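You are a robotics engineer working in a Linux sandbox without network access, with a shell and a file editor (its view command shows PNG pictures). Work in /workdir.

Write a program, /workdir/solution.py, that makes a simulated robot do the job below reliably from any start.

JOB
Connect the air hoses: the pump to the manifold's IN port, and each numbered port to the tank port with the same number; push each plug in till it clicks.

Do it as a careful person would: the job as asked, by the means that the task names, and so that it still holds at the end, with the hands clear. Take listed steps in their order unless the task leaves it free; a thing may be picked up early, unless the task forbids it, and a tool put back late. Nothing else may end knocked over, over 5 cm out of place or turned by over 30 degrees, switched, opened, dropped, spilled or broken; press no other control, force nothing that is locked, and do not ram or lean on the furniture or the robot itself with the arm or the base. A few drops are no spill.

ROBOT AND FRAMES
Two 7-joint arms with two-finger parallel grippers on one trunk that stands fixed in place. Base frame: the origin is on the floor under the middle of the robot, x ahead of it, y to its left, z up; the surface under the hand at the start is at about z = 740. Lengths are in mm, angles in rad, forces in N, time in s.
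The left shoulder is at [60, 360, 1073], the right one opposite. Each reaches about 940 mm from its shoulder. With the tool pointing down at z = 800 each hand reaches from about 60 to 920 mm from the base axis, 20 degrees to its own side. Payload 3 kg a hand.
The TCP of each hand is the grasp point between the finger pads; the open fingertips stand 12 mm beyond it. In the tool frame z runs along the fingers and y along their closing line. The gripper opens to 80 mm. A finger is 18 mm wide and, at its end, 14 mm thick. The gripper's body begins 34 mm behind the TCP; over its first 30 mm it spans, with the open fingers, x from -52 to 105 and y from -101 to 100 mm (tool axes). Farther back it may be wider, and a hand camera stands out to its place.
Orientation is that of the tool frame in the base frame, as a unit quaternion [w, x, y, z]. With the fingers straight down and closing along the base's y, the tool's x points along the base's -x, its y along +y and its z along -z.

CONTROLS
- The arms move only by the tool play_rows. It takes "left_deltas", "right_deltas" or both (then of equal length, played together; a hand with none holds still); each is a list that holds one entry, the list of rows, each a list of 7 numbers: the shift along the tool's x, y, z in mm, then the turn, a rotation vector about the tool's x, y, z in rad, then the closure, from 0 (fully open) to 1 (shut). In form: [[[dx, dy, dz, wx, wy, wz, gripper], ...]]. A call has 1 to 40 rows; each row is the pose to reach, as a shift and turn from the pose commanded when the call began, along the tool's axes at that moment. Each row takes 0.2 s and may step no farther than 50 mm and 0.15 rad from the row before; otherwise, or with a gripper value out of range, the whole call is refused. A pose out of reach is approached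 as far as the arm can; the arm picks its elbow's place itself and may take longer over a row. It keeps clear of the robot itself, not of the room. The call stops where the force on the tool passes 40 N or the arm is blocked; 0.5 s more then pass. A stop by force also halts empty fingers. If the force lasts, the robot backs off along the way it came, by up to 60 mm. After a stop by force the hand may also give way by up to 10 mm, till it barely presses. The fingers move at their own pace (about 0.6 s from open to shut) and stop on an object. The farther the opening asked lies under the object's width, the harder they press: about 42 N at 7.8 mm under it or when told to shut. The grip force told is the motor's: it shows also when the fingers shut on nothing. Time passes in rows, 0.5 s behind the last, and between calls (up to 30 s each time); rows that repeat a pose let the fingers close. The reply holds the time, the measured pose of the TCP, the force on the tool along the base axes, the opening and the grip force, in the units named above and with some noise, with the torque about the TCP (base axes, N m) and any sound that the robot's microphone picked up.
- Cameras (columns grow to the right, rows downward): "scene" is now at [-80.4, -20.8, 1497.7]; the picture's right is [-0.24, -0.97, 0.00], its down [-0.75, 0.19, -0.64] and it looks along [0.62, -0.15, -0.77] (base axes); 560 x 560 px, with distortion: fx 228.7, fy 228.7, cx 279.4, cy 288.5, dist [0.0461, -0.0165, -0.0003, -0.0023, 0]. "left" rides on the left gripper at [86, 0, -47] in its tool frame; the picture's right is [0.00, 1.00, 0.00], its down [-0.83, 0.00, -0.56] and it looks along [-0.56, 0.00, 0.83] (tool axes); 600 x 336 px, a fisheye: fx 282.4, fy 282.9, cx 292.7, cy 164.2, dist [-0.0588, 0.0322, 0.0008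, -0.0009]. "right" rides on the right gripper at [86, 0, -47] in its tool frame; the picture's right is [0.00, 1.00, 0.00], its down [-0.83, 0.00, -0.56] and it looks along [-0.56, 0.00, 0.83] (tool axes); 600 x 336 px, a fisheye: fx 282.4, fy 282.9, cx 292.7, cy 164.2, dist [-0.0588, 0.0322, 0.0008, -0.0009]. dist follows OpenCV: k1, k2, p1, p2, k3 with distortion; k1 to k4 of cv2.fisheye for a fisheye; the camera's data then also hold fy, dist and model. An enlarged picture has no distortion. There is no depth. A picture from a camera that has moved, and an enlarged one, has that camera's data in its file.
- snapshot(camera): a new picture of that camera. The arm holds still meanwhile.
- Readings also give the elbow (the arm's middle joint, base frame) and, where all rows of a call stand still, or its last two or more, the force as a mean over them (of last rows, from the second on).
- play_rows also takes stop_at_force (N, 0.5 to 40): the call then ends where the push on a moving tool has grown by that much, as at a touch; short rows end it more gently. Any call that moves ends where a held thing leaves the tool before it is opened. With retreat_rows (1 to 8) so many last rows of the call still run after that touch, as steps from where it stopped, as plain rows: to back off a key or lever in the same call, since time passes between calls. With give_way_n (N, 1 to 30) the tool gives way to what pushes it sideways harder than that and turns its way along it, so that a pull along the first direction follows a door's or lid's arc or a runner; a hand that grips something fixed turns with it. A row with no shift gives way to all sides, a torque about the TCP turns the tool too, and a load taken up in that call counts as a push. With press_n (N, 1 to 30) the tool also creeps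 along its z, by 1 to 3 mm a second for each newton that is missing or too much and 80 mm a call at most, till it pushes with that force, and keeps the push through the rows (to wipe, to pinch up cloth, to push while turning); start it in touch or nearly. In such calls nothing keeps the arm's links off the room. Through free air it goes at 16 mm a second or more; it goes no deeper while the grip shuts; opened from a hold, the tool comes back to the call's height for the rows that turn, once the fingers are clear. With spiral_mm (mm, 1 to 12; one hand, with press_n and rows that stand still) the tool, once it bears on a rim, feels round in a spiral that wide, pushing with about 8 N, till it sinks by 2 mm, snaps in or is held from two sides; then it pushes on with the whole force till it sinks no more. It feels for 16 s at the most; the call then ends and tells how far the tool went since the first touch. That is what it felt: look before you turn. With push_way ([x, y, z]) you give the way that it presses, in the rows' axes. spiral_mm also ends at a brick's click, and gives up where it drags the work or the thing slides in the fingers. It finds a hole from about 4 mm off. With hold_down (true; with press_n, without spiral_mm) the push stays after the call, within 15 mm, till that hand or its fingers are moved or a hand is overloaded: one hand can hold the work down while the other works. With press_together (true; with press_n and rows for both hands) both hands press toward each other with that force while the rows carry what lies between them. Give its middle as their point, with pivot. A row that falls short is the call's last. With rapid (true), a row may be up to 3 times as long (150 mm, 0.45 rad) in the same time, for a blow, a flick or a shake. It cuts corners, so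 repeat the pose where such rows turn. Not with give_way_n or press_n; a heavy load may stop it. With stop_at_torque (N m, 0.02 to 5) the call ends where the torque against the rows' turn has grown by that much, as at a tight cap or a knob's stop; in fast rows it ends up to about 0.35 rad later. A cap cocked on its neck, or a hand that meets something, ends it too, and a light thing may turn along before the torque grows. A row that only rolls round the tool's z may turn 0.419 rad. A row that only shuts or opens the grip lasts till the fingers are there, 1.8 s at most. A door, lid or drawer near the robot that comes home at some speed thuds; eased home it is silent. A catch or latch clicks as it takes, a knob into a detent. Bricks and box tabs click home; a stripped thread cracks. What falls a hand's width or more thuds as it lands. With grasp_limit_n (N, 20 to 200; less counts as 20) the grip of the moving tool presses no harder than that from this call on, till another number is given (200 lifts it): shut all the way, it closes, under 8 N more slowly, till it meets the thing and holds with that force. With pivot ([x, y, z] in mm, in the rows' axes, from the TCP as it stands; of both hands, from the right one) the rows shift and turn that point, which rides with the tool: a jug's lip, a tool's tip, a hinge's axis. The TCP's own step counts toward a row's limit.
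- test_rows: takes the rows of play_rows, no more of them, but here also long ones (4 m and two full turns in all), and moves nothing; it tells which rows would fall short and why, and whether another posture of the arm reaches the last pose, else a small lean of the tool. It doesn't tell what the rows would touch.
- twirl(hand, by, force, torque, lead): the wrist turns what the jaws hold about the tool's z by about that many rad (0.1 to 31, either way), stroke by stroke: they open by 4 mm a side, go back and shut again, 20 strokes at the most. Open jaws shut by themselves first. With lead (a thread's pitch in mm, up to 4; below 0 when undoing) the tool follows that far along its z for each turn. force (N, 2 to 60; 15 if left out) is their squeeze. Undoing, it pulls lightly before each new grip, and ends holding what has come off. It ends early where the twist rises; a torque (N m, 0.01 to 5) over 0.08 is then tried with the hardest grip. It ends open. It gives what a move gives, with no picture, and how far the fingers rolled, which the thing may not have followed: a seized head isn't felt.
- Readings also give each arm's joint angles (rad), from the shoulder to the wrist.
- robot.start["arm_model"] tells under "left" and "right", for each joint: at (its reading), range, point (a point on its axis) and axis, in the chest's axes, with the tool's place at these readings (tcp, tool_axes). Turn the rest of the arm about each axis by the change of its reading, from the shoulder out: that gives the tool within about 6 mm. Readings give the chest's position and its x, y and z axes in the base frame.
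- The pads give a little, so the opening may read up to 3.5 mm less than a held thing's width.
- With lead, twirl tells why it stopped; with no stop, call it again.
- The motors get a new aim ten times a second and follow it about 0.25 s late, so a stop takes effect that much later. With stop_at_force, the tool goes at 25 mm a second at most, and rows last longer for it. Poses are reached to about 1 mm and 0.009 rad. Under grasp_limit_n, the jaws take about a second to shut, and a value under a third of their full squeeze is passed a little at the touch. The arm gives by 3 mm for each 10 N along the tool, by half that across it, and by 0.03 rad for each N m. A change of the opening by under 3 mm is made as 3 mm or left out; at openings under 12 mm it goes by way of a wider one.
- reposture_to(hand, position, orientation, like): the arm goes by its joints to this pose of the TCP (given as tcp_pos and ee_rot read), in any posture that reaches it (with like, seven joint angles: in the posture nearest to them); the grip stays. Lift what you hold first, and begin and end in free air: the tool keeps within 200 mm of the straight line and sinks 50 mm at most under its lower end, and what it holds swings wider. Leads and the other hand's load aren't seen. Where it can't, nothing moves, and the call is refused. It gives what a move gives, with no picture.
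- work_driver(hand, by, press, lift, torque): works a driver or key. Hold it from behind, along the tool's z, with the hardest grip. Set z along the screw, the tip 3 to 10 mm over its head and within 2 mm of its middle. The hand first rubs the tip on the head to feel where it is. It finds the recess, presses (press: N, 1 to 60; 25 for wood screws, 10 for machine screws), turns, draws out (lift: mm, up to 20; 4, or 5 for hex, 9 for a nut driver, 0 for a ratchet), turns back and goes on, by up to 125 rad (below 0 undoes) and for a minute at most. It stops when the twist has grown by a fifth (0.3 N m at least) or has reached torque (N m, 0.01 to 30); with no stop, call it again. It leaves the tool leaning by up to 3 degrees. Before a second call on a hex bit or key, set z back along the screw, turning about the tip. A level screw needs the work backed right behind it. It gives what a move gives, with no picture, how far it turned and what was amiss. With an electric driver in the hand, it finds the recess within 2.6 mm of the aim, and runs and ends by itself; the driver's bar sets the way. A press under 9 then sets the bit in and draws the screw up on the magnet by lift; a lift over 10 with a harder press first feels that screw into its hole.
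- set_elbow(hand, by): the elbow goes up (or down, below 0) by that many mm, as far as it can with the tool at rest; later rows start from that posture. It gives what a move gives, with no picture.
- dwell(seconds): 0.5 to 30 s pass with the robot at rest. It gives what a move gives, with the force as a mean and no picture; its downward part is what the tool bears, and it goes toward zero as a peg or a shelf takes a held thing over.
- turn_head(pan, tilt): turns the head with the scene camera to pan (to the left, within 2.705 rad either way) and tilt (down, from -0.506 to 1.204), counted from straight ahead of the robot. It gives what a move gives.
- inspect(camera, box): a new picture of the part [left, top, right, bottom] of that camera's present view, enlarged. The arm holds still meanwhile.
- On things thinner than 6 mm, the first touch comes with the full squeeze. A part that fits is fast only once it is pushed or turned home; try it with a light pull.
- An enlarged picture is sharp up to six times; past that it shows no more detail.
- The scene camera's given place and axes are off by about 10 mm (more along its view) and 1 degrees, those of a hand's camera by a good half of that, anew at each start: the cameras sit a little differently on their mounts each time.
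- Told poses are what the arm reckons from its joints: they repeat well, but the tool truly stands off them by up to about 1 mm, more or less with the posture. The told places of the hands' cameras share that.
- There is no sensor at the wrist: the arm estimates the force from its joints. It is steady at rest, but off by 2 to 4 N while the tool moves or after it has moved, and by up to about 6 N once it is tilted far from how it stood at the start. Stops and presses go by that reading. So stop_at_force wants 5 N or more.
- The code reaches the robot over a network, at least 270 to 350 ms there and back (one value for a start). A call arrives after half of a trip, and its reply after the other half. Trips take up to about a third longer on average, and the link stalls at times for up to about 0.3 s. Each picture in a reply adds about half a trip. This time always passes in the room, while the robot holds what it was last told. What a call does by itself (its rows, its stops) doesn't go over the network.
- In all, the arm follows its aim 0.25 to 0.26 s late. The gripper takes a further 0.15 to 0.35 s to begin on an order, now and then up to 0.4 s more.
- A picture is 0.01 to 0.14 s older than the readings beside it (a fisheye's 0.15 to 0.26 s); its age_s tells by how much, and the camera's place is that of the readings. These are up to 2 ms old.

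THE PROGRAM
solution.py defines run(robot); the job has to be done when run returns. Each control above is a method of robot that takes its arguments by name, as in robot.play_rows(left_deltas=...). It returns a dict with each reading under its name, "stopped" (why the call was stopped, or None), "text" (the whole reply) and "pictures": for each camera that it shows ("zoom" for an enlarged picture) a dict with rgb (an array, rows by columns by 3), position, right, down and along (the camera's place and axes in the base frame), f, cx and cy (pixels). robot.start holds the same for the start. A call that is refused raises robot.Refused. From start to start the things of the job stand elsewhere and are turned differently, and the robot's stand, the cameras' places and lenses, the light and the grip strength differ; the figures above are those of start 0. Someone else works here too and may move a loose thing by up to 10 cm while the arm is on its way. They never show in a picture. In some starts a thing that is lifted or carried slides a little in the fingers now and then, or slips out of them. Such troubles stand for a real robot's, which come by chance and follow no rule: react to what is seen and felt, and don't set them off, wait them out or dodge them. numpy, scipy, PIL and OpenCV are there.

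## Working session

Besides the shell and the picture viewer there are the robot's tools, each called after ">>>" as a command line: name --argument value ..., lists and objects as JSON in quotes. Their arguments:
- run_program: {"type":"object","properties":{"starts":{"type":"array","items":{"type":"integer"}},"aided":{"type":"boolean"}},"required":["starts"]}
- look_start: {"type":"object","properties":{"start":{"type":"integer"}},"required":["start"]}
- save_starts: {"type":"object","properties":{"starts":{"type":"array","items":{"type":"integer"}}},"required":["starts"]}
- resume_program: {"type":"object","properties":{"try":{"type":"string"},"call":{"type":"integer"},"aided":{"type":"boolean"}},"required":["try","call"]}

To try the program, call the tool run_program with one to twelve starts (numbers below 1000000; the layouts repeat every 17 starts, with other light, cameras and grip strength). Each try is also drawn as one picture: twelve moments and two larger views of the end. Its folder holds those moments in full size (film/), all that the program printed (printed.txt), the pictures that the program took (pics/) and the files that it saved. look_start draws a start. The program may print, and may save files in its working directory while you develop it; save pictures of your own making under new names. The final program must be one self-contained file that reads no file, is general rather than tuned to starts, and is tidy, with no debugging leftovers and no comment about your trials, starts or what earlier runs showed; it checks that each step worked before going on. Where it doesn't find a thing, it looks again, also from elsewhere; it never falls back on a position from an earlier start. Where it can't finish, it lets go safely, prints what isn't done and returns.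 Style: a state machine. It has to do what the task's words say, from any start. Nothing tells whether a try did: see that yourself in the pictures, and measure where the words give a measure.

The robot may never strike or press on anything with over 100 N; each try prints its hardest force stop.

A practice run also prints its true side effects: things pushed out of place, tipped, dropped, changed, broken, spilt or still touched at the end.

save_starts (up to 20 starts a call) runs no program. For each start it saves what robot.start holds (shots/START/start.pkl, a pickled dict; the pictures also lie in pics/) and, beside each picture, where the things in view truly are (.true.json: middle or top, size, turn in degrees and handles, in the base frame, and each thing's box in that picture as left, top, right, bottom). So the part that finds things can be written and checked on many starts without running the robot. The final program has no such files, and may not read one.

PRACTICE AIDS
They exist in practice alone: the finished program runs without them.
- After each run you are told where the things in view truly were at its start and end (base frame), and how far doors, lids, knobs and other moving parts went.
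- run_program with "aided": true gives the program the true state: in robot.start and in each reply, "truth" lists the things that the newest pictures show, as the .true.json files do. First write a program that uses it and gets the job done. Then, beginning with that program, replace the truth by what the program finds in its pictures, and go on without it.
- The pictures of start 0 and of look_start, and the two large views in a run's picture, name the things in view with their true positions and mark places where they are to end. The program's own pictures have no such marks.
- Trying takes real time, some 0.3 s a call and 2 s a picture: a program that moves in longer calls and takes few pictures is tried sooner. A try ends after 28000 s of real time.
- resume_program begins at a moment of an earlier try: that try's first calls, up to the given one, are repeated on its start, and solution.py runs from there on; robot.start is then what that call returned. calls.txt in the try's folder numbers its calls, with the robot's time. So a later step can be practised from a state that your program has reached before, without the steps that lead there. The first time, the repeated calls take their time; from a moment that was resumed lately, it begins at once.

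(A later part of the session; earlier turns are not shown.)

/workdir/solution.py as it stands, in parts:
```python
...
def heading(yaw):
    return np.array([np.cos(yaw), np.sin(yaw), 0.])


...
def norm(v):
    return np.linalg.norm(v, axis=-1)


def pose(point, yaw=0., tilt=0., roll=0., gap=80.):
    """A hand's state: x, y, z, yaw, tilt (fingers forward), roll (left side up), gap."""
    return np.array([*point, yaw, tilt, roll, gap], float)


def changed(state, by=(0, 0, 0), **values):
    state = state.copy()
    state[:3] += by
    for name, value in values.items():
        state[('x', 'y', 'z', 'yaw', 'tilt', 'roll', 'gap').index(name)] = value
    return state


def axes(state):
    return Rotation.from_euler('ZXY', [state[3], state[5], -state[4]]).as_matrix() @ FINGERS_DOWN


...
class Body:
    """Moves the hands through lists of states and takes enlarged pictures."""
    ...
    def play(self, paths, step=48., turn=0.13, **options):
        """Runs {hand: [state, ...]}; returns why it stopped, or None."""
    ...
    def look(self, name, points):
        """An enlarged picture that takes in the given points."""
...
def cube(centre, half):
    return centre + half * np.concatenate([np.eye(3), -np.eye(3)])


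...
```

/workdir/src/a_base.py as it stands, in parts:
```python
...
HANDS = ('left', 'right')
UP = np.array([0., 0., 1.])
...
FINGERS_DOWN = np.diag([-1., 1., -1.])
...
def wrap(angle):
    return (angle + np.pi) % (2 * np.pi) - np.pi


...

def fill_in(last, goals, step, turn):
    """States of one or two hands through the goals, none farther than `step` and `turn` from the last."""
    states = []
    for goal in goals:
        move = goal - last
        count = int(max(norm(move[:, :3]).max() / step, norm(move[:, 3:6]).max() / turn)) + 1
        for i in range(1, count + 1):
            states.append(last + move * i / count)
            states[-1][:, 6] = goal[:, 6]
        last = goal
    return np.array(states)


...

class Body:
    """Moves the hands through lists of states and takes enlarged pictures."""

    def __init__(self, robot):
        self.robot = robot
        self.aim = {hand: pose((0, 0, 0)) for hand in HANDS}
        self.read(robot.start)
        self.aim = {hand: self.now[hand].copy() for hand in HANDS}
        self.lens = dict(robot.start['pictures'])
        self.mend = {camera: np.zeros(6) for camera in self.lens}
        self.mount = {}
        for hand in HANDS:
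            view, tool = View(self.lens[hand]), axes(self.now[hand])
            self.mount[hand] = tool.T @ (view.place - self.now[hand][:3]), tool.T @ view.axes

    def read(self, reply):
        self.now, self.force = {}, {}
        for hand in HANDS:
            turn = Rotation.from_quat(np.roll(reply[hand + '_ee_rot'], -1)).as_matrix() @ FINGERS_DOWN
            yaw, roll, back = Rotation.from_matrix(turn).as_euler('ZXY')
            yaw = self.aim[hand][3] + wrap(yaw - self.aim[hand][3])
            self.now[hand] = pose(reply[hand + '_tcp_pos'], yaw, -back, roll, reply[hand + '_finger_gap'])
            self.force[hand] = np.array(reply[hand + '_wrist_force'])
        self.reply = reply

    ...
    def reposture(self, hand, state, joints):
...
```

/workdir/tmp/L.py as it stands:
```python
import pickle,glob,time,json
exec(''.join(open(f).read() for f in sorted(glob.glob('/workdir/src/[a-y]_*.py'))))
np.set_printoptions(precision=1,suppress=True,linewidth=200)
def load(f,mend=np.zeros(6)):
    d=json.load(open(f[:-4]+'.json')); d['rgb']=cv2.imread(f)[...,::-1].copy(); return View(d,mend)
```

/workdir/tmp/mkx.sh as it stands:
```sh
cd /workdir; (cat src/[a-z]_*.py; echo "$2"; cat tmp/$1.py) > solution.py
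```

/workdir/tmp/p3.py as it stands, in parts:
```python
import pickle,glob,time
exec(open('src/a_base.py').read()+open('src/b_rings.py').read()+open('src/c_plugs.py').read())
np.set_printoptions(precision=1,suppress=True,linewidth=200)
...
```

>>> run_program --starts '[0]' --aided true

```text
start 0: the program ran to its end; ended at 215 s after 106 calls; force stops 0; side effects: none; picture: runs/030_start0/film.png
truly, at the start (base frame, mm): green air hose middle [687.0, -126.0, 748.0]; hose plug middle [685.0, 144.0, 751.0], turned -164.0 degrees; hose plug middle [688.0, -395.0, 752.0], turned -32.0 degrees; green air hose middle [649.0, -226.0, 748.0]; hose plug middle [648.0, 44.0, 751.0], turned -164.0 degrees; hose plug middle [651.0, -495.0, 752.0], turned -32.0 degrees; green air hose middle [611.0, -126.0, 748.0]; hose plug middle [609.0, 143.0, 751.0], turned -164.0 degrees; hose plug middle [612.0, -395.0, 751.0], turned -9.0 degrees; green air hose middle [573.0, -226.0, 748.0]; hose plug middle [572.0, 43.0, 751.0], turned -156.0 degrees; hose plug middle [575.0, -496.0, 751.0], turned -9.0 degrees; green air hose middle [535.0, -126.0, 748.0]; hose plug middle [533.0, 143.0, 751.0], turned -155.0 degrees; hose plug middle [536.0, -396.0, 751.0], turned -9.0 degrees; blue and yellow twin tank middle [784.0, -450.0, 822.0], turned -90.0 degrees
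truly, at the end (base frame, mm): green air hose middle [687.0, -126.0, 748.0]; hose plug middle [685.0, 144.0, 751.0], turned -164.0 degrees; hose plug middle [688.0, -395.0, 752.0], turned -32.0 degrees; green air hose middle [649.0, -226.0, 748.0]; hose plug middle [648.0, 44.0, 751.0], turned -164.0 degrees; hose plug middle [651.0, -495.0, 752.0], turned -32.0 degrees; green air hose middle [611.0, -126.0, 748.0]; hose plug middle [609.0, 143.0, 751.0], turned -164.0 degrees; hose plug middle [612.0, -395.0, 751.0], turned -9.0 degrees; green air hose middle [573.0, -226.0, 748.0]; hose plug middle [572.0, 43.0, 751.0], turned -156.0 degrees; hose plug middle [575.0, -496.0, 751.0], turned -9.0 degrees; green air hose middle [535.0, -126.0, 748.0]; hose plug middle [533.0, 143.0, 751.0], turned -155.0 degrees; hose plug middle [536.0, -396.0, 751.0], turned -9.0 degrees; blue and yellow twin tank middle [784.0, -450.0, 822.0], turned -90.0 degrees
```

```bash
cd /workdir; cut -c1-220 runs/030_start0/log.txt | head -70
```

```text
y -492
 amp 0.12 8 0 [-0.66, 0.67, 0.52, 2.24, 0.48, -0.29, -0.83] [284.1, -483.0, 1276.0]
      [-0.5 -0.5 -0. ] [-0.1 -0.5  0.4] [-0.1 -0.2  0.1] [ 0.4 -0.8  0.7] [0.  0.5 0. ]
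    F [ 0.9  0.3 -2.8] [ 1.8 -0.9 -0.8] [ 0.8 -0.6 -0.9] [ 0.2 -0.2 -0.2] [-0.7  0.6 -1.4] [-0.65, 0.66, 0.49, 2.25, 0.41, -0.3, -0.76]
 amp 0.12 8 0.2 [-0.94, 0.75, 0.72, 2.23, 0.31, -0.18, -0.74] [258.0, -538.2, 1262.9]
      [0.5 0.1 0.5] [-0.1 -0.3 -0.4] [-0.3 -1.  -0.2] [ 0.  -1.8 -0.4] [-0. -1. -0.]
    F [ 0.1  0.4 -0.9] [-0.6  0.8 -0.2] [ 0.6 -0.4  0.1] [ 0.6  0.7 -1.5] [ 0.4  1.  -2.1] [-0.94, 0.75, 0.71, 2.24, 0.26, -0.18, -0.7]
 amp 0.12 8 -0.2 [-0.29, 0.64, 0.19, 2.24, 0.5, -0.39, -0.76] [306.9, -417.0, 1278.9]
      [ 0.5 -0.4 -0.1] [0.  0.3 0.1] [ 0.1 -0.8 -0.5] [ 0.2 -0.7 -0.3] [ 0. -1.  0.]
    F [ 0.4  2.1 -1.7] [-0.1  1.4 -2. ] [ 0.1  0.9 -1.7] [ 0.3  0.  -1.5] [ 0.1  0.5 -1. ] [-0.26, 0.63, 0.15, 2.25, 0.45, -0.39, -0.7]
elbow down t: 43.2 left_tcp_pos: [450.4, 399.0, 1050.0] left_ee_rot: [0.0, 0.0, 1.0, 0.0] left_wrist_force: [0.5, -0.5, 0.8] left_moment: [0.11, 0.09, 0.08] left
 amp 0.12 8 0 [-0.99, 0.98, 1.02, 2.02, 1.23, -0.56, -1.84] [277.0, -561.1, 1212.9]
      [ 0.5 -0.9 -0.7] [-0.3 -0.9 -0.1] [ 0.6 -1.3  0.2] [ 0.8 -0.3 -0.3] [ 0.6 -0.8  1. ]
    F [ 0.7  0.4 -1.7] [ 0.9  0.8 -1.2] [-0.5  0.6 -1.7] [ 0.3 -0.1 -1.2] [ 0.1  0.3 -2. ] [-0.79, 0.76, 0.75, 2.13, 0.99, -0.36, -1.4]
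 amp 0.2 12 0 [-0.8, 0.76, 0.75, 2.13, 0.99, -0.36, -1.4] [284.1, -508.1, 1258.9]
      [ 0.3 -0.5  0.1] [ 0.3 -1.8 -0.7] [ 1.4 -0.4  0.3] [ 0.8 -0.7 -0. ] [ 1.  -0.5 -0.4]
    F [ 0.8  0.1 -1.4] [ 0.7  1.5 -2.2] [ 0.3  0.  -1.3] [ 0.5  1.5 -0.7] [ 1.   0.3 -2.1] [-0.72, 0.72, 0.65, 2.17, 0.84, -0.32, -1.21]
y -408
 amp 0.12 8 0 [-0.41, 0.64, 0.43, 2.28, 0.51, -0.36, -0.67] [301.1, -427.9, 1283.1]
      [0.2 0.3 0.1] [ 0.4  0.9 -0.1] [-0.1  0.9 -0.5] [ 0.5 -0.   0.6] [ 0.1  1.  -0.2]
    F [-0.6  1.2 -1.2] [-0.5 -0.3 -0.4] [-0.1 -0.5 -0.9] [ 0.3 -0.1 -1. ] [ 0.3 -0.5 -2.5] [-0.38, 0.63, 0.39, 2.29, 0.45, -0.36, -0.6]
 amp 0.12 8 0.2 [-0.73, 0.71, 0.66, 2.29, 0.27, -0.28, -0.54] [283.0, -493.1, 1271.2]
      [0.6 0.7 0.1] [0.3 1.  0.1] [ 0.2 -0.6 -0.9] [ 0.  -1.1 -0.8] [ 0.8 -0.5  0.6]
    F [ 1.9  0.  -3. ] [ 2.2  1.2 -1.9] [ 0.7  1.4 -0.5] [ 1.7  0.  -0.9] [ 1.7  0.6 -0.3] [-0.73, 0.7, 0.64, 2.3, 0.22, -0.29, -0.49]
 amp 0.12 8 -0.2 [0.04, 0.62, 0.04, 2.26, 0.62, -0.39, -0.65] [311.0, -348.0, 1281.2]
      [ 0.6  0.  -0.1] [ 0.4 -0.3  0.2] [ 0.8 -0.9 -0.3] [ 1.1 -0.4  0.1] [ 1.3  0.8 -0.5]
    F [ 0.8  2.5 -1.3] [ 1.2  1.8 -2. ] [ 0.7  0.1 -2.8] [ 1.   1.6 -1.2] [ 1.1  0.5 -0.3] [0.07, 0.62, 0.0, 2.26, 0.6, -0.39, -0.61]
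elbow down t: 111.5 left_tcp_pos: [450.4, 399.0, 1049.6] left_ee_rot: [0.0, 0.0, 1.0, 0.0] left_wrist_force: [-1.0, 1.2, 1.4] left_moment: [-0.18, -0.07, 0.03] l
 amp 0.12 8 0 [-0.75, 0.87, 0.9, 2.13, 1.08, -0.56, -1.44] [305.0, -501.0, 1237.0]
      [ 0.6 -0.2 -0.5] [ 0.9  0.1 -0.4] [ 0.8 -0.3 -0.2] [ 0.6  0.3 -0. ] [ 0.9  0.5 -0.2]
    F [-0.3  1.1 -1.5] [ 0.4  1.1 -0.6] [ 1.1  1.8 -2.6] [ 1.4  1.5 -1.8] [ 1.1  0.7 -1.9] [-0.56, 0.72, 0.65, 2.2, 0.86, -0.43, -1.08]
 amp 0.2 12 0 [-0.57, 0.72, 0.65, 2.21, 0.86, -0.43, -1.08] [304.1, -456.1, 1268.0]
      [ 0.9  1.  -0.2] [ 1.1  0.8 -0.3] [ 1.3  0.3 -0.9] [ 0.7 -0.1 -0.5] [ 0.8  0.4 -0.7]
    F [ 0.   0.9 -1.4] [ 0.8 -0.3 -2.5] [ 0.3  0.9 -0.7] [-0.4  1.5 -0.7] [ 0.3  1.3 -1.5] [-0.47, 0.66, 0.52, 2.25, 0.67, -0.38, -0.85]
y -300
 amp 0.12 8 0 [0.16, 0.6, 0.02, 2.3, 0.32, -0.34, -0.16] [302.8, -320.0, 1288.0]
      [-0.3  0.   0.8] [0.6 0.4 0.8] [ 0.1 -1.5 -0.5] [ 0.4 -1.2  0.4] [-0.2  0.3  0.6]
    F [ 0.1  1.1 -2.2] [ 0.6  0.6 -1.4] [ 1.1  1.  -0.7] [-0.4  1.4 -0.3] [-0.4  1.3 -2.1] [0.15, 0.6, 0.02, 2.3, 0.31, -0.34, -0.16]
 amp 0.12 8 0.2 [-0.28, 0.64, 0.36, 2.31, 0.05, -0.36, -0.05] [308.0, -401.1, 1280.9]
      [0.  1.  0.1] [ 0.3 -0.1 -0.5] [0.1 0.  0.2] [ 0.2 -0.6 -0.2] [-0.  -0.2  0.3]
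    F [ 1.2  0.2 -0.8] [ 1.4 -0.8 -1.1] [ 1.1  1.8 -1.3] [ 0.5  0.6 -1.9] [-1.2  0.9 -1.8] [-0.27, 0.63, 0.35, 2.31, 0.04, -0.36, -0.02]
 amp 0.12 8 -0.2 [0.62, 0.67, -0.37, 2.26, 0.54, -0.28, -0.24] [285.0, -234.9, 1274.0]
      [0.7 0.8 0.1] [ 0.8  0.5 -0.3] [ 0.5 -0.5 -0. ] [ 0.7 -0.7  0.2] [ 0.9 -0.3 -0.2]
    F [-0.5  0.8 -2.2] [ 0.5  1.4 -1.3] [ 0.8  1.  -0.8] [ 1.1  0.2 -0.8] [ 0.9  1.6 -1.4] [0.62, 0.67, -0.36, 2.26, 0.57, -0.28, -0.26]
elbow down t: 186.3 left_tcp_pos: [450.2, 399.2, 1049.5] left_ee_rot: [0.0, 0.0, 1.0, 0.0] left_wrist_force: [-1.6, 2.5, 0.0] left_moment: [-0.27, -0.13, 0.18] l
 amp 0.12 8 0 [0.77, 0.87, -0.9, 2.12, -1.1, -0.55, 1.48] [301.9, -215.1, 1238.2]
      [ 1.1 -0.4 -0.5] [ 0.9 -0.5 -0.1] [ 0.7 -1.2 -0.6] [ 1.1 -0.4 -0.4] [ 1.4 -0.3  0.6]
    F [ 2.1 -0.1 -0.9] [ 0.3 -0.3 -1. ] [ 0.9 -0.5 -0.1] [ 1.8  0.4 -0.4] [ 0.7  0.  -1.2] [0.59, 0.71, -0.65, 2.21, -0.83, -0.41, 1.08]
 amp 0.2 12 0 [0.59, 0.71, -0.65, 2.21, -0.83, -0.41, 1.08] [301.0, -259.0, 1269.0]
      [ 1.3 -0.3 -0.1] [ 1.5 -0.   0.1] [ 1.1 -0.3 -0.4] [ 1.1  0.8 -0.1] [ 0.5  0.8 -1. ]
    F [ 0.4  0.7 -1.6] [ 0.8 -0.7 -2.1] [ 1.1 -0.4 -0.7] [ 0.2  0.4 -2.2] [ 0.1  0.1 -0.4] [0.52, 0.67, -0.54, 2.25, -0.66, -0.37, 0.88]
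```

```bash
cd /workdir; cat > tmp/x7.py <<'E'

def run(robot):
    b=Body(robot); f=open('log.txt','w')
    def say(*a): print(*a,file=f,flush=True)
    way=heading(YAW); nose=np.array(NOSE_T); port=np.array(PORT)
    def at(p,roll=0,yaw=0):
        s=pose(p,YAW+yaw,0.58,roll,gap=0); return changed(s,-axes(s)@nose)
    b.aim['right'][6]=0
    b.look('right',cube(port,80))
    def state(*a):
        now=b.now['right']; miss=now[:3]+axes(now)@nose-port
        T=b.reply.get('truth',[])
        dev=[t['centre'][:2]+[t['yaw']] for t in T if 'hose' not in t['name'] and 'mat' not in t['name'] and norm(np.array(t['centre'][:2])-port[:2]-45*way[:2])<100]
        pl=[(*t['centre'],t['tilt']) for t in T if t['name']=='hose plug' and norm(t['centre']-now[:3])<30]
        say('  ',b.reply['t'],*np.round(a,1),miss,b.force['right'],dev,pl,b.heard); return miss
    b.heard=''; state(0)
    off=b.aim['right'][:3]*0
    b.play({'right':[at(port-3*way)]*2}); off=(port-3*way)-(b.now['right'][:3]+axes(b.now['right'])@nose); off*=0.7
    depth=PRE
    b.play({'right':[at(port+depth*way+off)]},step=1.5); state(depth)
    sw=np.sin(2*np.pi*np.arange(1,ROWS*CYC+1)/ROWS)
    for k in range(12):
        b.play({'right':[at(port+(depth+FEED*(i+1)/len(sw))*way+off,AMP*s) for i,s in enumerate(sw)]},turn=0.149); depth+=FEED
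        miss=state(depth)
        off[2]-=GAIN*miss[2]
        if 'snap' in b.heard or miss@way>18: break
E
cat > tmp/mk7.sh <<'E'
# usage: mk7.sh run_folder index "PARAMS"
cd /workdir; V=$(python3 -c "
import pickle
l=[e for e in pickle.load(open('runs/$1/log.pkl','rb')) if e['tag']=='aligned'][$2]
print('NOSE_T=',l['nose'].round(2).tolist(),';PORT=',l['port'].round(2).tolist(),';YAW=',float(l['yaw']))"); bash tmp/mkx.sh ${4:-x7} "$V;$3"
E
bash tmp/mk7.sh 029_start0 1 "PRE,FEED,AMP,ROWS,CYC,GAIN=7,1.5,0.11,8,2,0.7"; grep NOSE_T= solution.py; grep -n inspect runs/029_start3/calls.txt | sed -n '14,30p' | tr '\n' ' '
```

```text
NOSE_T= [-21.33, -0.02, 25.08] ;PORT= [739.17, -491.88, 787.29] ;YAW= 0.006967657936681526;PRE,FEED,AMP,ROWS,CYC,GAIN=7,1.5,0.11,8,2,0.7
38:38 65.2 s inspect 41:41 71.5 s inspect 42:42 72.0 s inspect 47:47 78.4 s inspect 48:48 78.9 s inspect 71:71 203.7 s inspect 78:78 216.1 s inspect 81:81 222.3 s inspect 82:82 222.9 s inspect 87:87 229.3 s inspect 88:88 229.8 s inspect 112:112 364.6 s inspect 118:118 375.8 s inspect 121:121 381.9 s inspect 122:122 382.5 s inspect 126:126 387.5 s inspect 127:127 388.1 s inspect 
```

>>> resume_program --try "029_start0" --call 87 --aided true

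```text
start 0: the program crashed; ended at 217 s after 0 calls; force stops 0; side effects: air hose b is still touched; picture: runs/031_start0/film.png
truly, at the start (base frame, mm): green air hose middle [687.0, -126.0, 748.0]; hose plug middle [685.0, 144.0, 751.0], turned -164.0 degrees; hose plug middle [688.0, -395.0, 752.0], turned -32.0 degrees; green air hose middle [649.0, -226.0, 748.0]; hose plug middle [648.0, 44.0, 751.0], turned -164.0 degrees; hose plug middle [651.0, -495.0, 752.0], turned -32.0 degrees; green air hose middle [611.0, -126.0, 748.0]; hose plug middle [609.0, 143.0, 751.0], turned -164.0 degrees; hose plug middle [612.0, -395.0, 751.0], turned -9.0 degrees; green air hose middle [573.0, -226.0, 748.0]; hose plug middle [572.0, 43.0, 751.0], turned -156.0 degrees; hose plug middle [575.0, -496.0, 751.0], turned -9.0 degrees; green air hose middle [535.0, -126.0, 748.0]; hose plug middle [533.0, 143.0, 751.0], turned -155.0 degrees; hose plug middle [536.0, -396.0, 751.0], turned -9.0 degrees; blue and yellow twin tank middle [784.0, -450.0, 822.0], turned -90.0 degrees
truly, at the end (base frame, mm): green air hose middle [687.0, -126.0, 748.0]; hose plug middle [685.0, 144.0, 751.0], turned -157.0 degrees; hose plug middle [689.0, -395.0, 751.0], turned -5.0 degrees; green air hose middle [649.0, -226.0, 748.0]; hose plug middle [648.0, 44.0, 751.0], turned -159.0 degrees; hose plug middle [651.0, -495.0, 751.0], turned -5.0 degrees; green air hose middle [608.0, -152.0, 756.0]; hose plug middle [612.0, 104.0, 752.0], turned -2.0 degrees; hose plug middle [732.0, -312.0, 787.0], turned 112.0 degrees; green air hose middle [592.0, -297.0, 757.0]; hose plug middle [566.0, -34.0, 752.0], turned -3.0 degrees; hose plug middle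 [717.0, -493.0, 786.0], turned -153.0 degrees; green air hose middle [535.0, -126.0, 748.0]; hose plug middle [533.0, 143.0, 751.0], turned -158.0 degrees; hose plug middle [537.0, -396.0, 751.0], turned -5.0 degrees; blue and yellow twin tank middle [785.0, -450.0, 822.0], turned -90.0 degrees
Traceback (most recent call last):
  File "solution.py", line 1123, in run
    b=Body(robot); f=open('log.txt','w')
  File "solution.py", line 128, in __init__
    view, tool = View(self.lens[hand]), axes(self.now[hand])
                      ~~~~~~~~~^^^^^^
KeyError: 'left'
```

```bash
cd /workdir; cut -c1-220 $(ls -d runs/0* | tail -1)/log.txt | head -40
```

```text
cut: runs/031_start0/log.txt: No such file or directory
```

```bash
cd /workdir; python3 - <<'E'
s=open('tmp/x7.py').read()
s=s.replace("    b=Body(robot);","    robot.start['pictures']={c:robot.snapshot(camera=c)['pictures'][c] for c in HANDS}\n    b=Body(robot);")
open('tmp/x7.py','w').write(s)
E
bash tmp/mk7.sh 029_start0 1 "PRE,FEED,AMP,ROWS,CYC,GAIN=7,1.5,0.11,8,2,0.7"
```

```text
(no output)
```

>>> resume_program --try "029_start0" --call 87 --aided true

```text
start 0: the program ran to its end; ended at 262 s after 15 calls; force stops 0; side effects: air hose b is still touched; picture: runs/032_start0/film.png
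truly, at the start (base frame, mm): green air hose middle [687.0, -126.0, 748.0]; hose plug middle [685.0, 144.0, 751.0], turned -164.0 degrees; hose plug middle [688.0, -395.0, 752.0], turned -32.0 degrees; green air hose middle [649.0, -226.0, 748.0]; hose plug middle [648.0, 44.0, 751.0], turned -164.0 degrees; hose plug middle [651.0, -495.0, 752.0], turned -32.0 degrees; green air hose middle [611.0, -126.0, 748.0]; hose plug middle [609.0, 143.0, 751.0], turned -164.0 degrees; hose plug middle [612.0, -395.0, 751.0], turned -9.0 degrees; green air hose middle [573.0, -226.0, 748.0]; hose plug middle [572.0, 43.0, 751.0], turned -156.0 degrees; hose plug middle [575.0, -496.0, 751.0], turned -9.0 degrees; green air hose middle [535.0, -126.0, 748.0]; hose plug middle [533.0, 143.0, 751.0], turned -155.0 degrees; hose plug middle [536.0, -396.0, 751.0], turned -9.0 degrees; blue and yellow twin tank middle [784.0, -450.0, 822.0], turned -90.0 degrees
truly, at the end (base frame, mm): green air hose middle [687.0, -126.0, 748.0]; hose plug middle [685.0, 144.0, 751.0], turned -112.0 degrees; hose plug middle [689.0, -395.0, 751.0], turned -123.0 degrees; green air hose middle [649.0, -226.0, 748.0]; hose plug middle [648.0, 44.0, 752.0], turned -23.0 degrees; hose plug middle [652.0, -495.0, 751.0], turned -24.0 degrees; green air hose middle [609.0, -152.0, 755.0]; hose plug middle [612.0, 104.0, 752.0], turned -2.0 degrees; hose plug middle [733.0, -312.0, 786.0], turned 123.0 degrees; green air hose middle [602.0, -303.0, 755.0]; hose plug middle [566.0, -41.0, 752.0], turned 177.0 degrees; hose plug middle [735.0, -497.0, 785.0], turned 108.0 degrees; green air hose middle [535.0, -126.0, 748.0]; hose plug middle [533.0, 143.0, 751.0], turned -113.0 degrees; hose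 plug middle [537.0, -396.0, 751.0], turned -172.0 degrees; blue and yellow twin tank middle [792.0, -451.0, 822.0], turned -85.0 degrees
```

```bash
cd /workdir; cut -c1-220 $(ls -d runs/0* | tail -1)/log.txt | head -40
```

```text
   216.7 0 [-2.9 -0.  -0.8] [-0.2  0.5 -2. ] [[785.0, -450.0, -90.0]] [(717.0, -493.0, 786.0, 90)] 
   221.7 7 [3.4 0.1 0.3] [-9.6  1.6  0. ] [[785.0, -450.0, -90.0]] [(724.0, -492.0, 787.0, 89)] 
   225.7 8.5 [ 5.6 -0.1 -3. ] [-3.5  0.3 -3.9] [[786.0, -450.0, -89.0]] [(726.0, -493.0, 785.0, 96)] 
   230.1 10.0 [ 8.1 -1.7 -0.4] [-2.6 -2.1 -5.7] [[787.0, -451.0, -88.0]] [(728.0, -495.0, 786.0, 93)] 
   234.1 11.5 [ 9.7 -2.   1. ] [-4.3 -3.2 -3.7] [[788.0, -451.0, -87.0]] [(729.0, -495.0, 787.0, 90)] 
   238.2 13.0 [10.4 -3.1 -1.3] [-3.6 -2.7 -4.6] [[788.0, -451.0, -87.0]] [(730.0, -496.0, 785.0, 95)] 
   242.2 14.5 [11.7 -3.4 -0.5] [-6.4 -4.7 -3.5] [[788.0, -452.0, -86.0]] [(730.0, -496.0, 786.0, 95)] 
   246.3 16.0 [12.6 -3.7 -0.6] [-5.6 -1.3 -4.6] [[789.0, -452.0, -86.0]] [(731.0, -496.0, 785.0, 96)] 
   250.3 17.5 [14.3 -4.3  0. ] [-5.7 -3.8 -3.6] [[790.0, -452.0, -86.0]] [(732.0, -496.0, 785.0, 95)] 
   254.3 19.0 [15.4 -4.   0.1] [-6.8 -1.9 -3.1] [[790.0, -451.0, -85.0]] [(732.0, -496.0, 785.0, 95)] 
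   258.3 20.5 [16.7 -4.   0.1] [-6.9 -2.1 -3.1] [[791.0, -451.0, -85.0]] [(734.0, -496.0, 785.0, 96)] 
   262.3 22.0 [18.3 -4.4  0.3] [-5.6 -3.7 -5.1] [[792.0, -451.0, -85.0]] [(735.0, -497.0, 785.0, 96)] 
```

```bash
cd /workdir; python3 - <<'E'
s=open('tmp/x7.py').read()
s=s.replace("b.heard); return miss","b.heard,np.array(b.reply['right_joint angles']).round(2).tolist() if JOINTS else ''); return miss")
s=s.replace("    off=b.aim['right'][:3]*0\n","""    def free():
        sw=np.sin(2*np.pi*np.arange(1,ROWS+1)/ROWS)
        for part in (sw,sw,sw[:ROWS//4],sw[ROWS//4:ROWS//2],sw[ROWS//2:3*ROWS//4],sw[3*ROWS//4:]):
            b.play({'right':[at(port-12*way,AMP*s) for s in part]},turn=0.149); state(part[-1])
    if FREE:
        b.play({'right':[at(port-12*way)]}); free()
    if LIKE:
        b.play({'right':[at(port-60*way+20*UP)]})
        b.reposture('right',at(port-60*way+20*UP),LIKE); state(0)
        b.play({'right':[at(port-12*way)]})
        if FREE: free()
""")
s="JOINTS=FREE=LIKE=0\nexec(PAR)\n"+s
open('tmp/x7.py','w').write(s)
s=open('tmp/mk7.sh').read().replace('"$V;$3"','''"$V;PAR='$3'"''')
open('tmp/mk7.sh','w').write(s)
E
bash tmp/mk7.sh 029_start0 1 "PRE,FEED,AMP,ROWS,CYC,GAIN=7,1.2,0.11,8,2,0.;JOINTS=FREE=1;LIKE=(-0.66, 0.67, 0.52, 2.24, 0.48, -0.29, -0.83)"
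```

```text
(no output)
```

>>> resume_program --try "029_start0" --call 87 --aided true

```text
start 0: the program ran to its end; ended at 270 s after 26 calls; force stops 0; side effects: air hose b is still touched; picture: runs/033_start0/film.png
truly, at the start (base frame, mm): green air hose middle [687.0, -126.0, 748.0]; hose plug middle [685.0, 144.0, 751.0], turned -164.0 degrees; hose plug middle [688.0, -395.0, 752.0], turned -32.0 degrees; green air hose middle [649.0, -226.0, 748.0]; hose plug middle [648.0, 44.0, 751.0], turned -164.0 degrees; hose plug middle [651.0, -495.0, 752.0], turned -32.0 degrees; green air hose middle [611.0, -126.0, 748.0]; hose plug middle [609.0, 143.0, 751.0], turned -164.0 degrees; hose plug middle [612.0, -395.0, 751.0], turned -9.0 degrees; green air hose middle [573.0, -226.0, 748.0]; hose plug middle [572.0, 43.0, 751.0], turned -156.0 degrees; hose plug middle [575.0, -496.0, 751.0], turned -9.0 degrees; green air hose middle [535.0, -126.0, 748.0]; hose plug middle [533.0, 143.0, 751.0], turned -155.0 degrees; hose plug middle [536.0, -396.0, 751.0], turned -9.0 degrees; blue and yellow twin tank middle [784.0, -450.0, 822.0], turned -90.0 degrees
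truly, at the end (base frame, mm): green air hose middle [687.0, -126.0, 748.0]; hose plug middle [685.0, 144.0, 751.0], turned -138.0 degrees; hose plug middle [689.0, -395.0, 751.0], turned -160.0 degrees; green air hose middle [649.0, -226.0, 748.0]; hose plug middle [648.0, 44.0, 751.0], turned -64.0 degrees; hose plug middle [652.0, -495.0, 751.0], turned -134.0 degrees; green air hose middle [609.0, -152.0, 755.0]; hose plug middle [612.0, 104.0, 752.0], turned -2.0 degrees; hose plug middle [733.0, -312.0, 786.0], turned 123.0 degrees; green air hose middle [597.0, -300.0, 756.0]; hose plug middle [566.0, -38.0, 752.0], turned -2.0 degrees; hose plug middle [729.0, -492.0, 786.0], turned 170.0 degrees; green air hose middle [535.0, -126.0, 748.0]; hose plug middle [533.0, 143.0, 751.0], turned -40.0 degrees; hose plug middle [537.0, -396.0, 751.0], turned -172.0 degrees; blue and yellow twin tank middle [786.0, -450.0, 822.0], turned -89.0 degrees
```

```bash
cd /workdir; cut -c1-220 $(ls -d runs/0* | tail -1)/log.txt | head -40
```

```text
   216.7 0 [-2.9 -0.  -0.8] [-0.2  0.5 -2. ] [[785.0, -450.0, -90.0]] [(717.0, -493.0, 786.0, 90)]  [-0.42, 0.77, 0.03, 1.9, -1.29, -0.21, 0.93]
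   221.9 -0.0 [-11.8  -0.6   0.2] [ 0.   0.6 -0.4] [[785.0, -450.0, -90.0]] [(709.0, -493.0, 787.0, 91)]  [-0.64, 0.79, 0.27, 1.83, -1.79, -0.08, 1.31]
   224.4 -0.0 [-11.9  -0.1  -0.1] [-0.2  1.5 -0.4] [[785.0, -450.0, -90.0]] [(708.0, -492.0, 787.0, 90)]  [-0.69, 0.8, 0.32, 1.85, -1.76, -0.04, 1.25]
   225.8 1.0 [-12.3  -0.7   0.2] [ 1.   0.3 -1. ] [[785.0, -450.0, -90.0]] [(708.0, -493.0, 787.0, 91)]  [-0.8, 0.83, 0.41, 1.92, -1.41, -0.09, 0.87]
   227.1 0.0 [-12.6   0.5   0.4] [ 0.4 -0.9 -2.7] [[785.0, -450.0, -90.0]] [(708.0, -492.0, 787.0, 91)]  [-0.61, 0.78, 0.23, 1.83, -1.8, -0.11, 1.34]
   228.3 -1.0 [-11.9  -0.7   0.7] [-0.9 -0.1 -1.5] [[785.0, -450.0, -90.0]] [(708.0, -493.0, 788.0, 90)]  [-0.61, 0.76, 0.28, 1.84, -1.92, 0.03, 1.4]
   229.5 -0.0 [-11.7  -0.2   0.6] [ 0.5  0.1 -1.1] [[785.0, -450.0, -90.0]] [(709.0, -493.0, 788.0, 90)]  [-0.6, 0.78, 0.22, 1.84, -1.74, -0.11, 1.27]
   235.2 0 [-59.9  -0.9  20. ] [ 0.4  1.2 -0.9] [[785.0, -450.0, -90.0]] [(660.0, -493.0, 807.0, 90)]  [-0.69, 0.63, 0.51, 2.3, 0.36, -0.3, -0.74]
   239.0 -0.0 [-11.5   0.1   0.3] [-0.1  1.6 -1.3] [[785.0, -450.0, -90.0]] [(709.0, -492.0, 787.0, 91)]  [-0.55, 0.74, 0.4, 2.11, 0.37, -0.24, -0.71]
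   241.4 -0.0 [-12.1   0.2   0. ] [-0.6  0.5 -1.4] [[785.0, -450.0, -90.0]] [(708.0, -492.0, 787.0, 90)]  [-0.54, 0.73, 0.39, 2.11, 0.35, -0.24, -0.69]
   242.7 1.0 [-11.6   0.2  -0. ] [-0.9  0.3 -1.9] [[785.0, -450.0, -90.0]] [(708.0, -492.0, 787.0, 90)]  [-0.7, 0.77, 0.53, 2.1, 0.3, -0.18, -0.69]
   244.0 0.0 [-12.3   0.5  -0.1] [ 0.4  1.1 -2.1] [[785.0, -450.0, -90.0]] [(708.0, -492.0, 787.0, 90)]  [-0.53, 0.73, 0.38, 2.11, 0.34, -0.24, -0.68]
   245.3 -1.0 [-11.8  -0.5   0.1] [-0.3  0.8 -2. ] [[785.0, -450.0, -90.0]] [(709.0, -493.0, 787.0, 90)]  [-0.35, 0.71, 0.23, 2.11, 0.4, -0.28, -0.69]
   246.6 -0.0 [-12.4  -0.4   0.4] [-0.1  1.4 -1.8] [[785.0, -450.0, -90.0]] [(708.0, -493.0, 788.0, 90)]  [-0.54, 0.73, 0.38, 2.12, 0.34, -0.24, -0.67]
   250.1 7 [3.5 0.3 0.2] [-7.9  1.3  0.3] [[785.0, -450.0, -90.0]] [(724.0, -492.0, 787.0, 89)]  [-0.49, 0.74, 0.34, 2.06, 0.35, -0.2, -0.66]
   254.1 8.2 [ 5.1 -0.1 -0.4] [-9.   1.7 -0.3] [[785.0, -450.0, -90.0]] [(725.0, -492.0, 787.0, 91)]  [-0.48, 0.75, 0.33, 2.05, 0.31, -0.2, -0.63]
   258.1 9.4 [ 6.6  0.2 -0.8] [-8.2  2.3 -2.6] [[785.0, -450.0, -89.0]] [(727.0, -492.0, 787.0, 91)]  [-0.48, 0.75, 0.32, 2.05, 0.28, -0.2, -0.6]
   262.1 10.6 [ 8.8  0.1 -0.5] [-5.8 -0.2 -1.7] [[785.0, -450.0, -89.0]] [(728.0, -492.0, 786.0, 93)]  [-0.47, 0.75, 0.31, 2.04, 0.26, -0.2, -0.57]
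   266.1 11.8 [ 9.6 -0.  -0.7] [-7.2 -1.2 -0.6] [[786.0, -450.0, -89.0]] [(728.0, -492.0, 786.0, 93)]  [-0.47, 0.75, 0.31, 2.04, 0.23, -0.19, -0.54]
   270.1 13.0 [10.3 -0.  -0.8] [-6.8  2.3  0.8] [[786.0, -450.0, -89.0]] [(729.0, -492.0, 786.0, 93)] heard: snap [-0.46, 0.75, 0.29, 2.04, 0.2, -0.18, -0.52]
```

```bash
cd /workdir; ls shots | head -30; python3 - <<'E'
import pickle
s=pickle.load(open('shots/3/start.pkl','rb'))
print([k for k in s])
m=s['arm_model']['right']; print(type(m)); 
for k,v in (m.items() if isinstance(m,dict) else enumerate(m)): print(k,v)
print(s['chest position'],s['chest axes'],s['right_tcp_pos'])
E
```

```text
0
1
10
11
12
13
14
15
16
2
3
4
5
6
7
8
9
['stopped', 'text', 't', 'left_tcp_pos', 'left_ee_rot', 'left_wrist_force', 'left_moment', 'left_finger_gap', 'left_finger_force', 'left_joint angles', 'left_elbow', 'right_tcp_pos', 'right_ee_rot', 'right_wrist_force', 'right_moment', 'right_finger_gap', 'right_finger_force', 'right_joint angles', 'right_elbow', 'chest position', 'chest axes', 'head pan, tilt', 'pictures', 'arm_model']
<class 'dict'>
at [-0.09163, -0.17645, -0.0075, 2.17555, -0.0014, 1.14232, -0.09844]
range [[-2.86234, 2.86234], [-1.72788, 1.72788], [-2.86234, 2.86234], [0.10472, 3.03687], [-2.86234, 2.86234], [-0.57596, 3.12414], [-3.64774, 2.07694]]
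point [[60.0, -360.0, 0.0], [60.0, -360.0, 0.0], [4.7, -354.9, 311.1], [85.6, -363.0, 325.6], [467.3, -400.7, 241.2], [467.3, -400.7, 241.2], [554.9, -409.4, 134.2]]
axis [[0.0, 0.0, 1.0], [0.0914, 0.9958, 0.0], [-0.1749, 0.0161, 0.9845], [0.0987, 0.9951, 0.0013], [0.9053, -0.0893, -0.4152], [0.0981, 0.9952, 0.0], [0.0003, 0.0, -1.0]]
slides [False, False, False, False, False, False, False]
tcp [554.9, -409.4, 34.2]
tool_axes [[-1.0, -0.0002, -0.0003], [-0.0002, 1.0, 0.0], [0.0003, 0.0, -1.0]]
[-0.0, 0.0, 1072.8] [[1.0, 0.0, 0.0], [0.0, 1.0, 0.0], [0.0, 0.0, 1.0]] [555.0, -409.6, 1107.1]
```

```bash
cd /workdir; python3 - <<'E'
s=open('src/a_base.py').read()
s=s.replace('''class Body:
    """Moves''','''class Arm:
    """An arm's kinematics."""

    def __init__(self, start, hand):
        model, chest, turn = start['arm_model'][hand], start['chest position'], np.array(start['chest axes'])
        self.zero, self.limits = np.array(model['at']), np.array(model['range']).T
        self.points, self.axes = chest + model['point'] @ turn, model['axis'] @ turn
        self.frame = chest + (model['tcp'] + np.r_[np.zeros((1, 3)), model['tool_axes']]) @ turn

    def state(self, joints):
        """The hand's state at these joint angles."""
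        frame = self.frame
        for point, axis, angle in list(zip(self.points, self.axes, joints - self.zero))[::-1]:
            frame = point + Rotation.from_rotvec(axis * angle).apply(frame - point)
        return state_of(frame[0], (frame[1:] - frame[0]).T)

    def posture(self, state, like):
        """Joint angles near `like` that reach the state with the forearm unrolled, and by how much they miss it."""
        def misfit(joints):
            reached = self.state(joints)
            turn = Rotation.from_matrix(axes(state).T @ axes(reached)).as_rotvec()
            return np.r_[reached[:3] - state[:3], 200 * turn, 3 * joints[4], 0.3 * (joints - like)]

        low, high = self.limits[0] + 0.08, self.limits[1] - 0.08
        fit = least_squares(misfit, np.clip(like, low, high), bounds=(low, high), max_nfev=40)
        return fit.x, norm(fit.fun[:6])


class Body:
    """Moves''')
s=s.replace('''def fill_in(''','''def state_of(point, tool, gap=80.):
    yaw, roll, back = Rotation.from_matrix(tool @ FINGERS_DOWN).as_euler('ZXY')
    return pose(point, yaw, -back, roll, gap)


def fill_in(''')
s=s.replace('''            turn = Rotation.from_quat(np.roll(reply[hand + '_ee_rot'], -1)).as_matrix() @ FINGERS_DOWN
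            yaw, roll, back = Rotation.from_matrix(turn).as_euler('ZXY')
            yaw = self.aim[hand][3] + wrap(yaw - self.aim[hand][3])
            self.now[hand] = pose(reply[hand + '_tcp_pos'], yaw, -back, roll, reply[hand + '_finger_gap'])
            self.force[hand] = np.array(reply[hand + '_wrist_force'])
''','''            tool = Rotation.from_quat(np.roll(reply[hand + '_ee_rot'], -1)).as_matrix()
            now = state_of(reply[hand + '_tcp_pos'], tool, reply[hand + '_finger_gap'])
            self.now[hand] = changed(now, yaw=self.aim[hand][3] + wrap(now[3] - self.aim[hand][3]))
            self.force[hand] = np.array(reply[hand + '_wrist_force'])
            self.joints[hand] = np.array(reply[hand + '_joint angles'])
''')
s=s.replace("self.now, self.force = {}, {}","self.now, self.force, self.joints = {}, {}, {}")
s=s.replace('''        self.lens = dict(robot''','''        self.arms = {hand: Arm(robot.start, hand) for hand in HANDS}
        self.lens = dict(robot''')
open('src/a_base.py','w').write(s)
E
cat > tmp/k1.py <<'E'
exec(open('/workdir/tmp/L.py').read())
np.set_printoptions(precision=2)
s=pickle.load(open('shots/3/start.pkl','rb')); A=Arm(s,'right')
print(A.state(np.array([-0.49, 0.74, 0.34, 2.06, 0.35, -0.2, -0.66])), 'exp 712,-492,797')
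for x in (690,715,770):
  for y in (-600,-492,-408,-311,-223,-135,-43,58,142):
    t=time.time(); q,m=A.posture(pose((x,y,797),0,0.58),np.array([0,0.7,0,2.1,0,-0.2,0])); print(x,y,q,round(m,1),round(time.time()-t,2))
E
python3 tmp/k1.py
```

```text
[ 709.65 -496.04  798.21   -0.      0.57   -0.     80.  ] exp 712,-492,797
690 -600 [-0.8   0.79  0.43  2.03 -0.01 -0.13 -0.56] 0.0 0.03
690 -492 [-0.5   0.71  0.28  2.15 -0.   -0.25 -0.33] 0.0 0.04
690 -408 [-0.19  0.67  0.11  2.2  -0.   -0.3  -0.12] 0.0 0.02
690 -311 [ 0.2   0.67 -0.11  2.19  0.   -0.3   0.13] 0.0 0.02
690 -223 [ 0.52  0.71 -0.29  2.15  0.   -0.25  0.34] 0.0 0.04
690 -135 [ 0.77  0.78 -0.41  2.05  0.01 -0.15  0.53] 0.0 0.03
690 -43 [ 0.94  0.86 -0.48  1.89  0.   -0.01  0.7 ] 0.0 0.04
690 58 [ 1.05  0.98 -0.51  1.64  0.    0.17  0.84] 0.0 0.04
690 142 [ 1.08  1.12 -0.51  1.34 -0.    0.37  0.93] 0.0 0.04
715 -600 [-0.75  0.82  0.4   1.93 -0.   -0.09 -0.54] 0.0 0.03
715 -492 [-0.46  0.74  0.26  2.06 -0.   -0.2  -0.32] 0.0 0.04
715 -408 [-0.18  0.71  0.1   2.11 -0.   -0.25 -0.12] 0.0 0.02
715 -311 [ 0.18  0.71 -0.1   2.11  0.   -0.25  0.12] 0.0 0.02
715 -223 [ 0.48  0.75 -0.27  2.06  0.   -0.2   0.33] 0.0 0.04
715 -135 [ 0.71  0.81 -0.38  1.96  0.   -0.11  0.51] 0.0 0.04
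715 -43 [ 0.88  0.9  -0.45  1.79  0.    0.03  0.67] 0.0 0.03
715 58 [ 0.99  1.02 -0.48  1.53  0.    0.22  0.81] 0.0 0.03
715 142 [ 1.01  1.18 -0.48  1.2  -0.    0.42  0.9 ] 0.0 0.03
770 -600 [-0.64  0.91  0.34  1.71 -0.    0.02 -0.49] 0.0 0.02
770 -492 [-0.39  0.84  0.21  1.84 -0.   -0.09 -0.29] 0.0 0.02
770 -408 [-0.15  0.8   0.08  1.89 -0.   -0.13 -0.11] 0.0 0.02
770 -311 [ 0.15  0.81 -0.08  1.89  0.   -0.13  0.11] 0.0 0.02
770 -223 [ 0.4   0.84 -0.22  1.84  0.   -0.08  0.3 ] 0.0 0.02
770 -135 [ 0.61  0.9  -0.32  1.74  0.    0.    0.47] 0.0 0.02
770 -43 [ 0.76  0.99 -0.39  1.56  0.    0.13  0.62] 0.0 0.02
770 58 [ 0.85  1.14 -0.43  1.26 -0.    0.33  0.76] 0.0 0.03
770 142 [ 0.84  1.39 -0.43  0.73 -0.    0.62  0.85] 0.0 0.04
```

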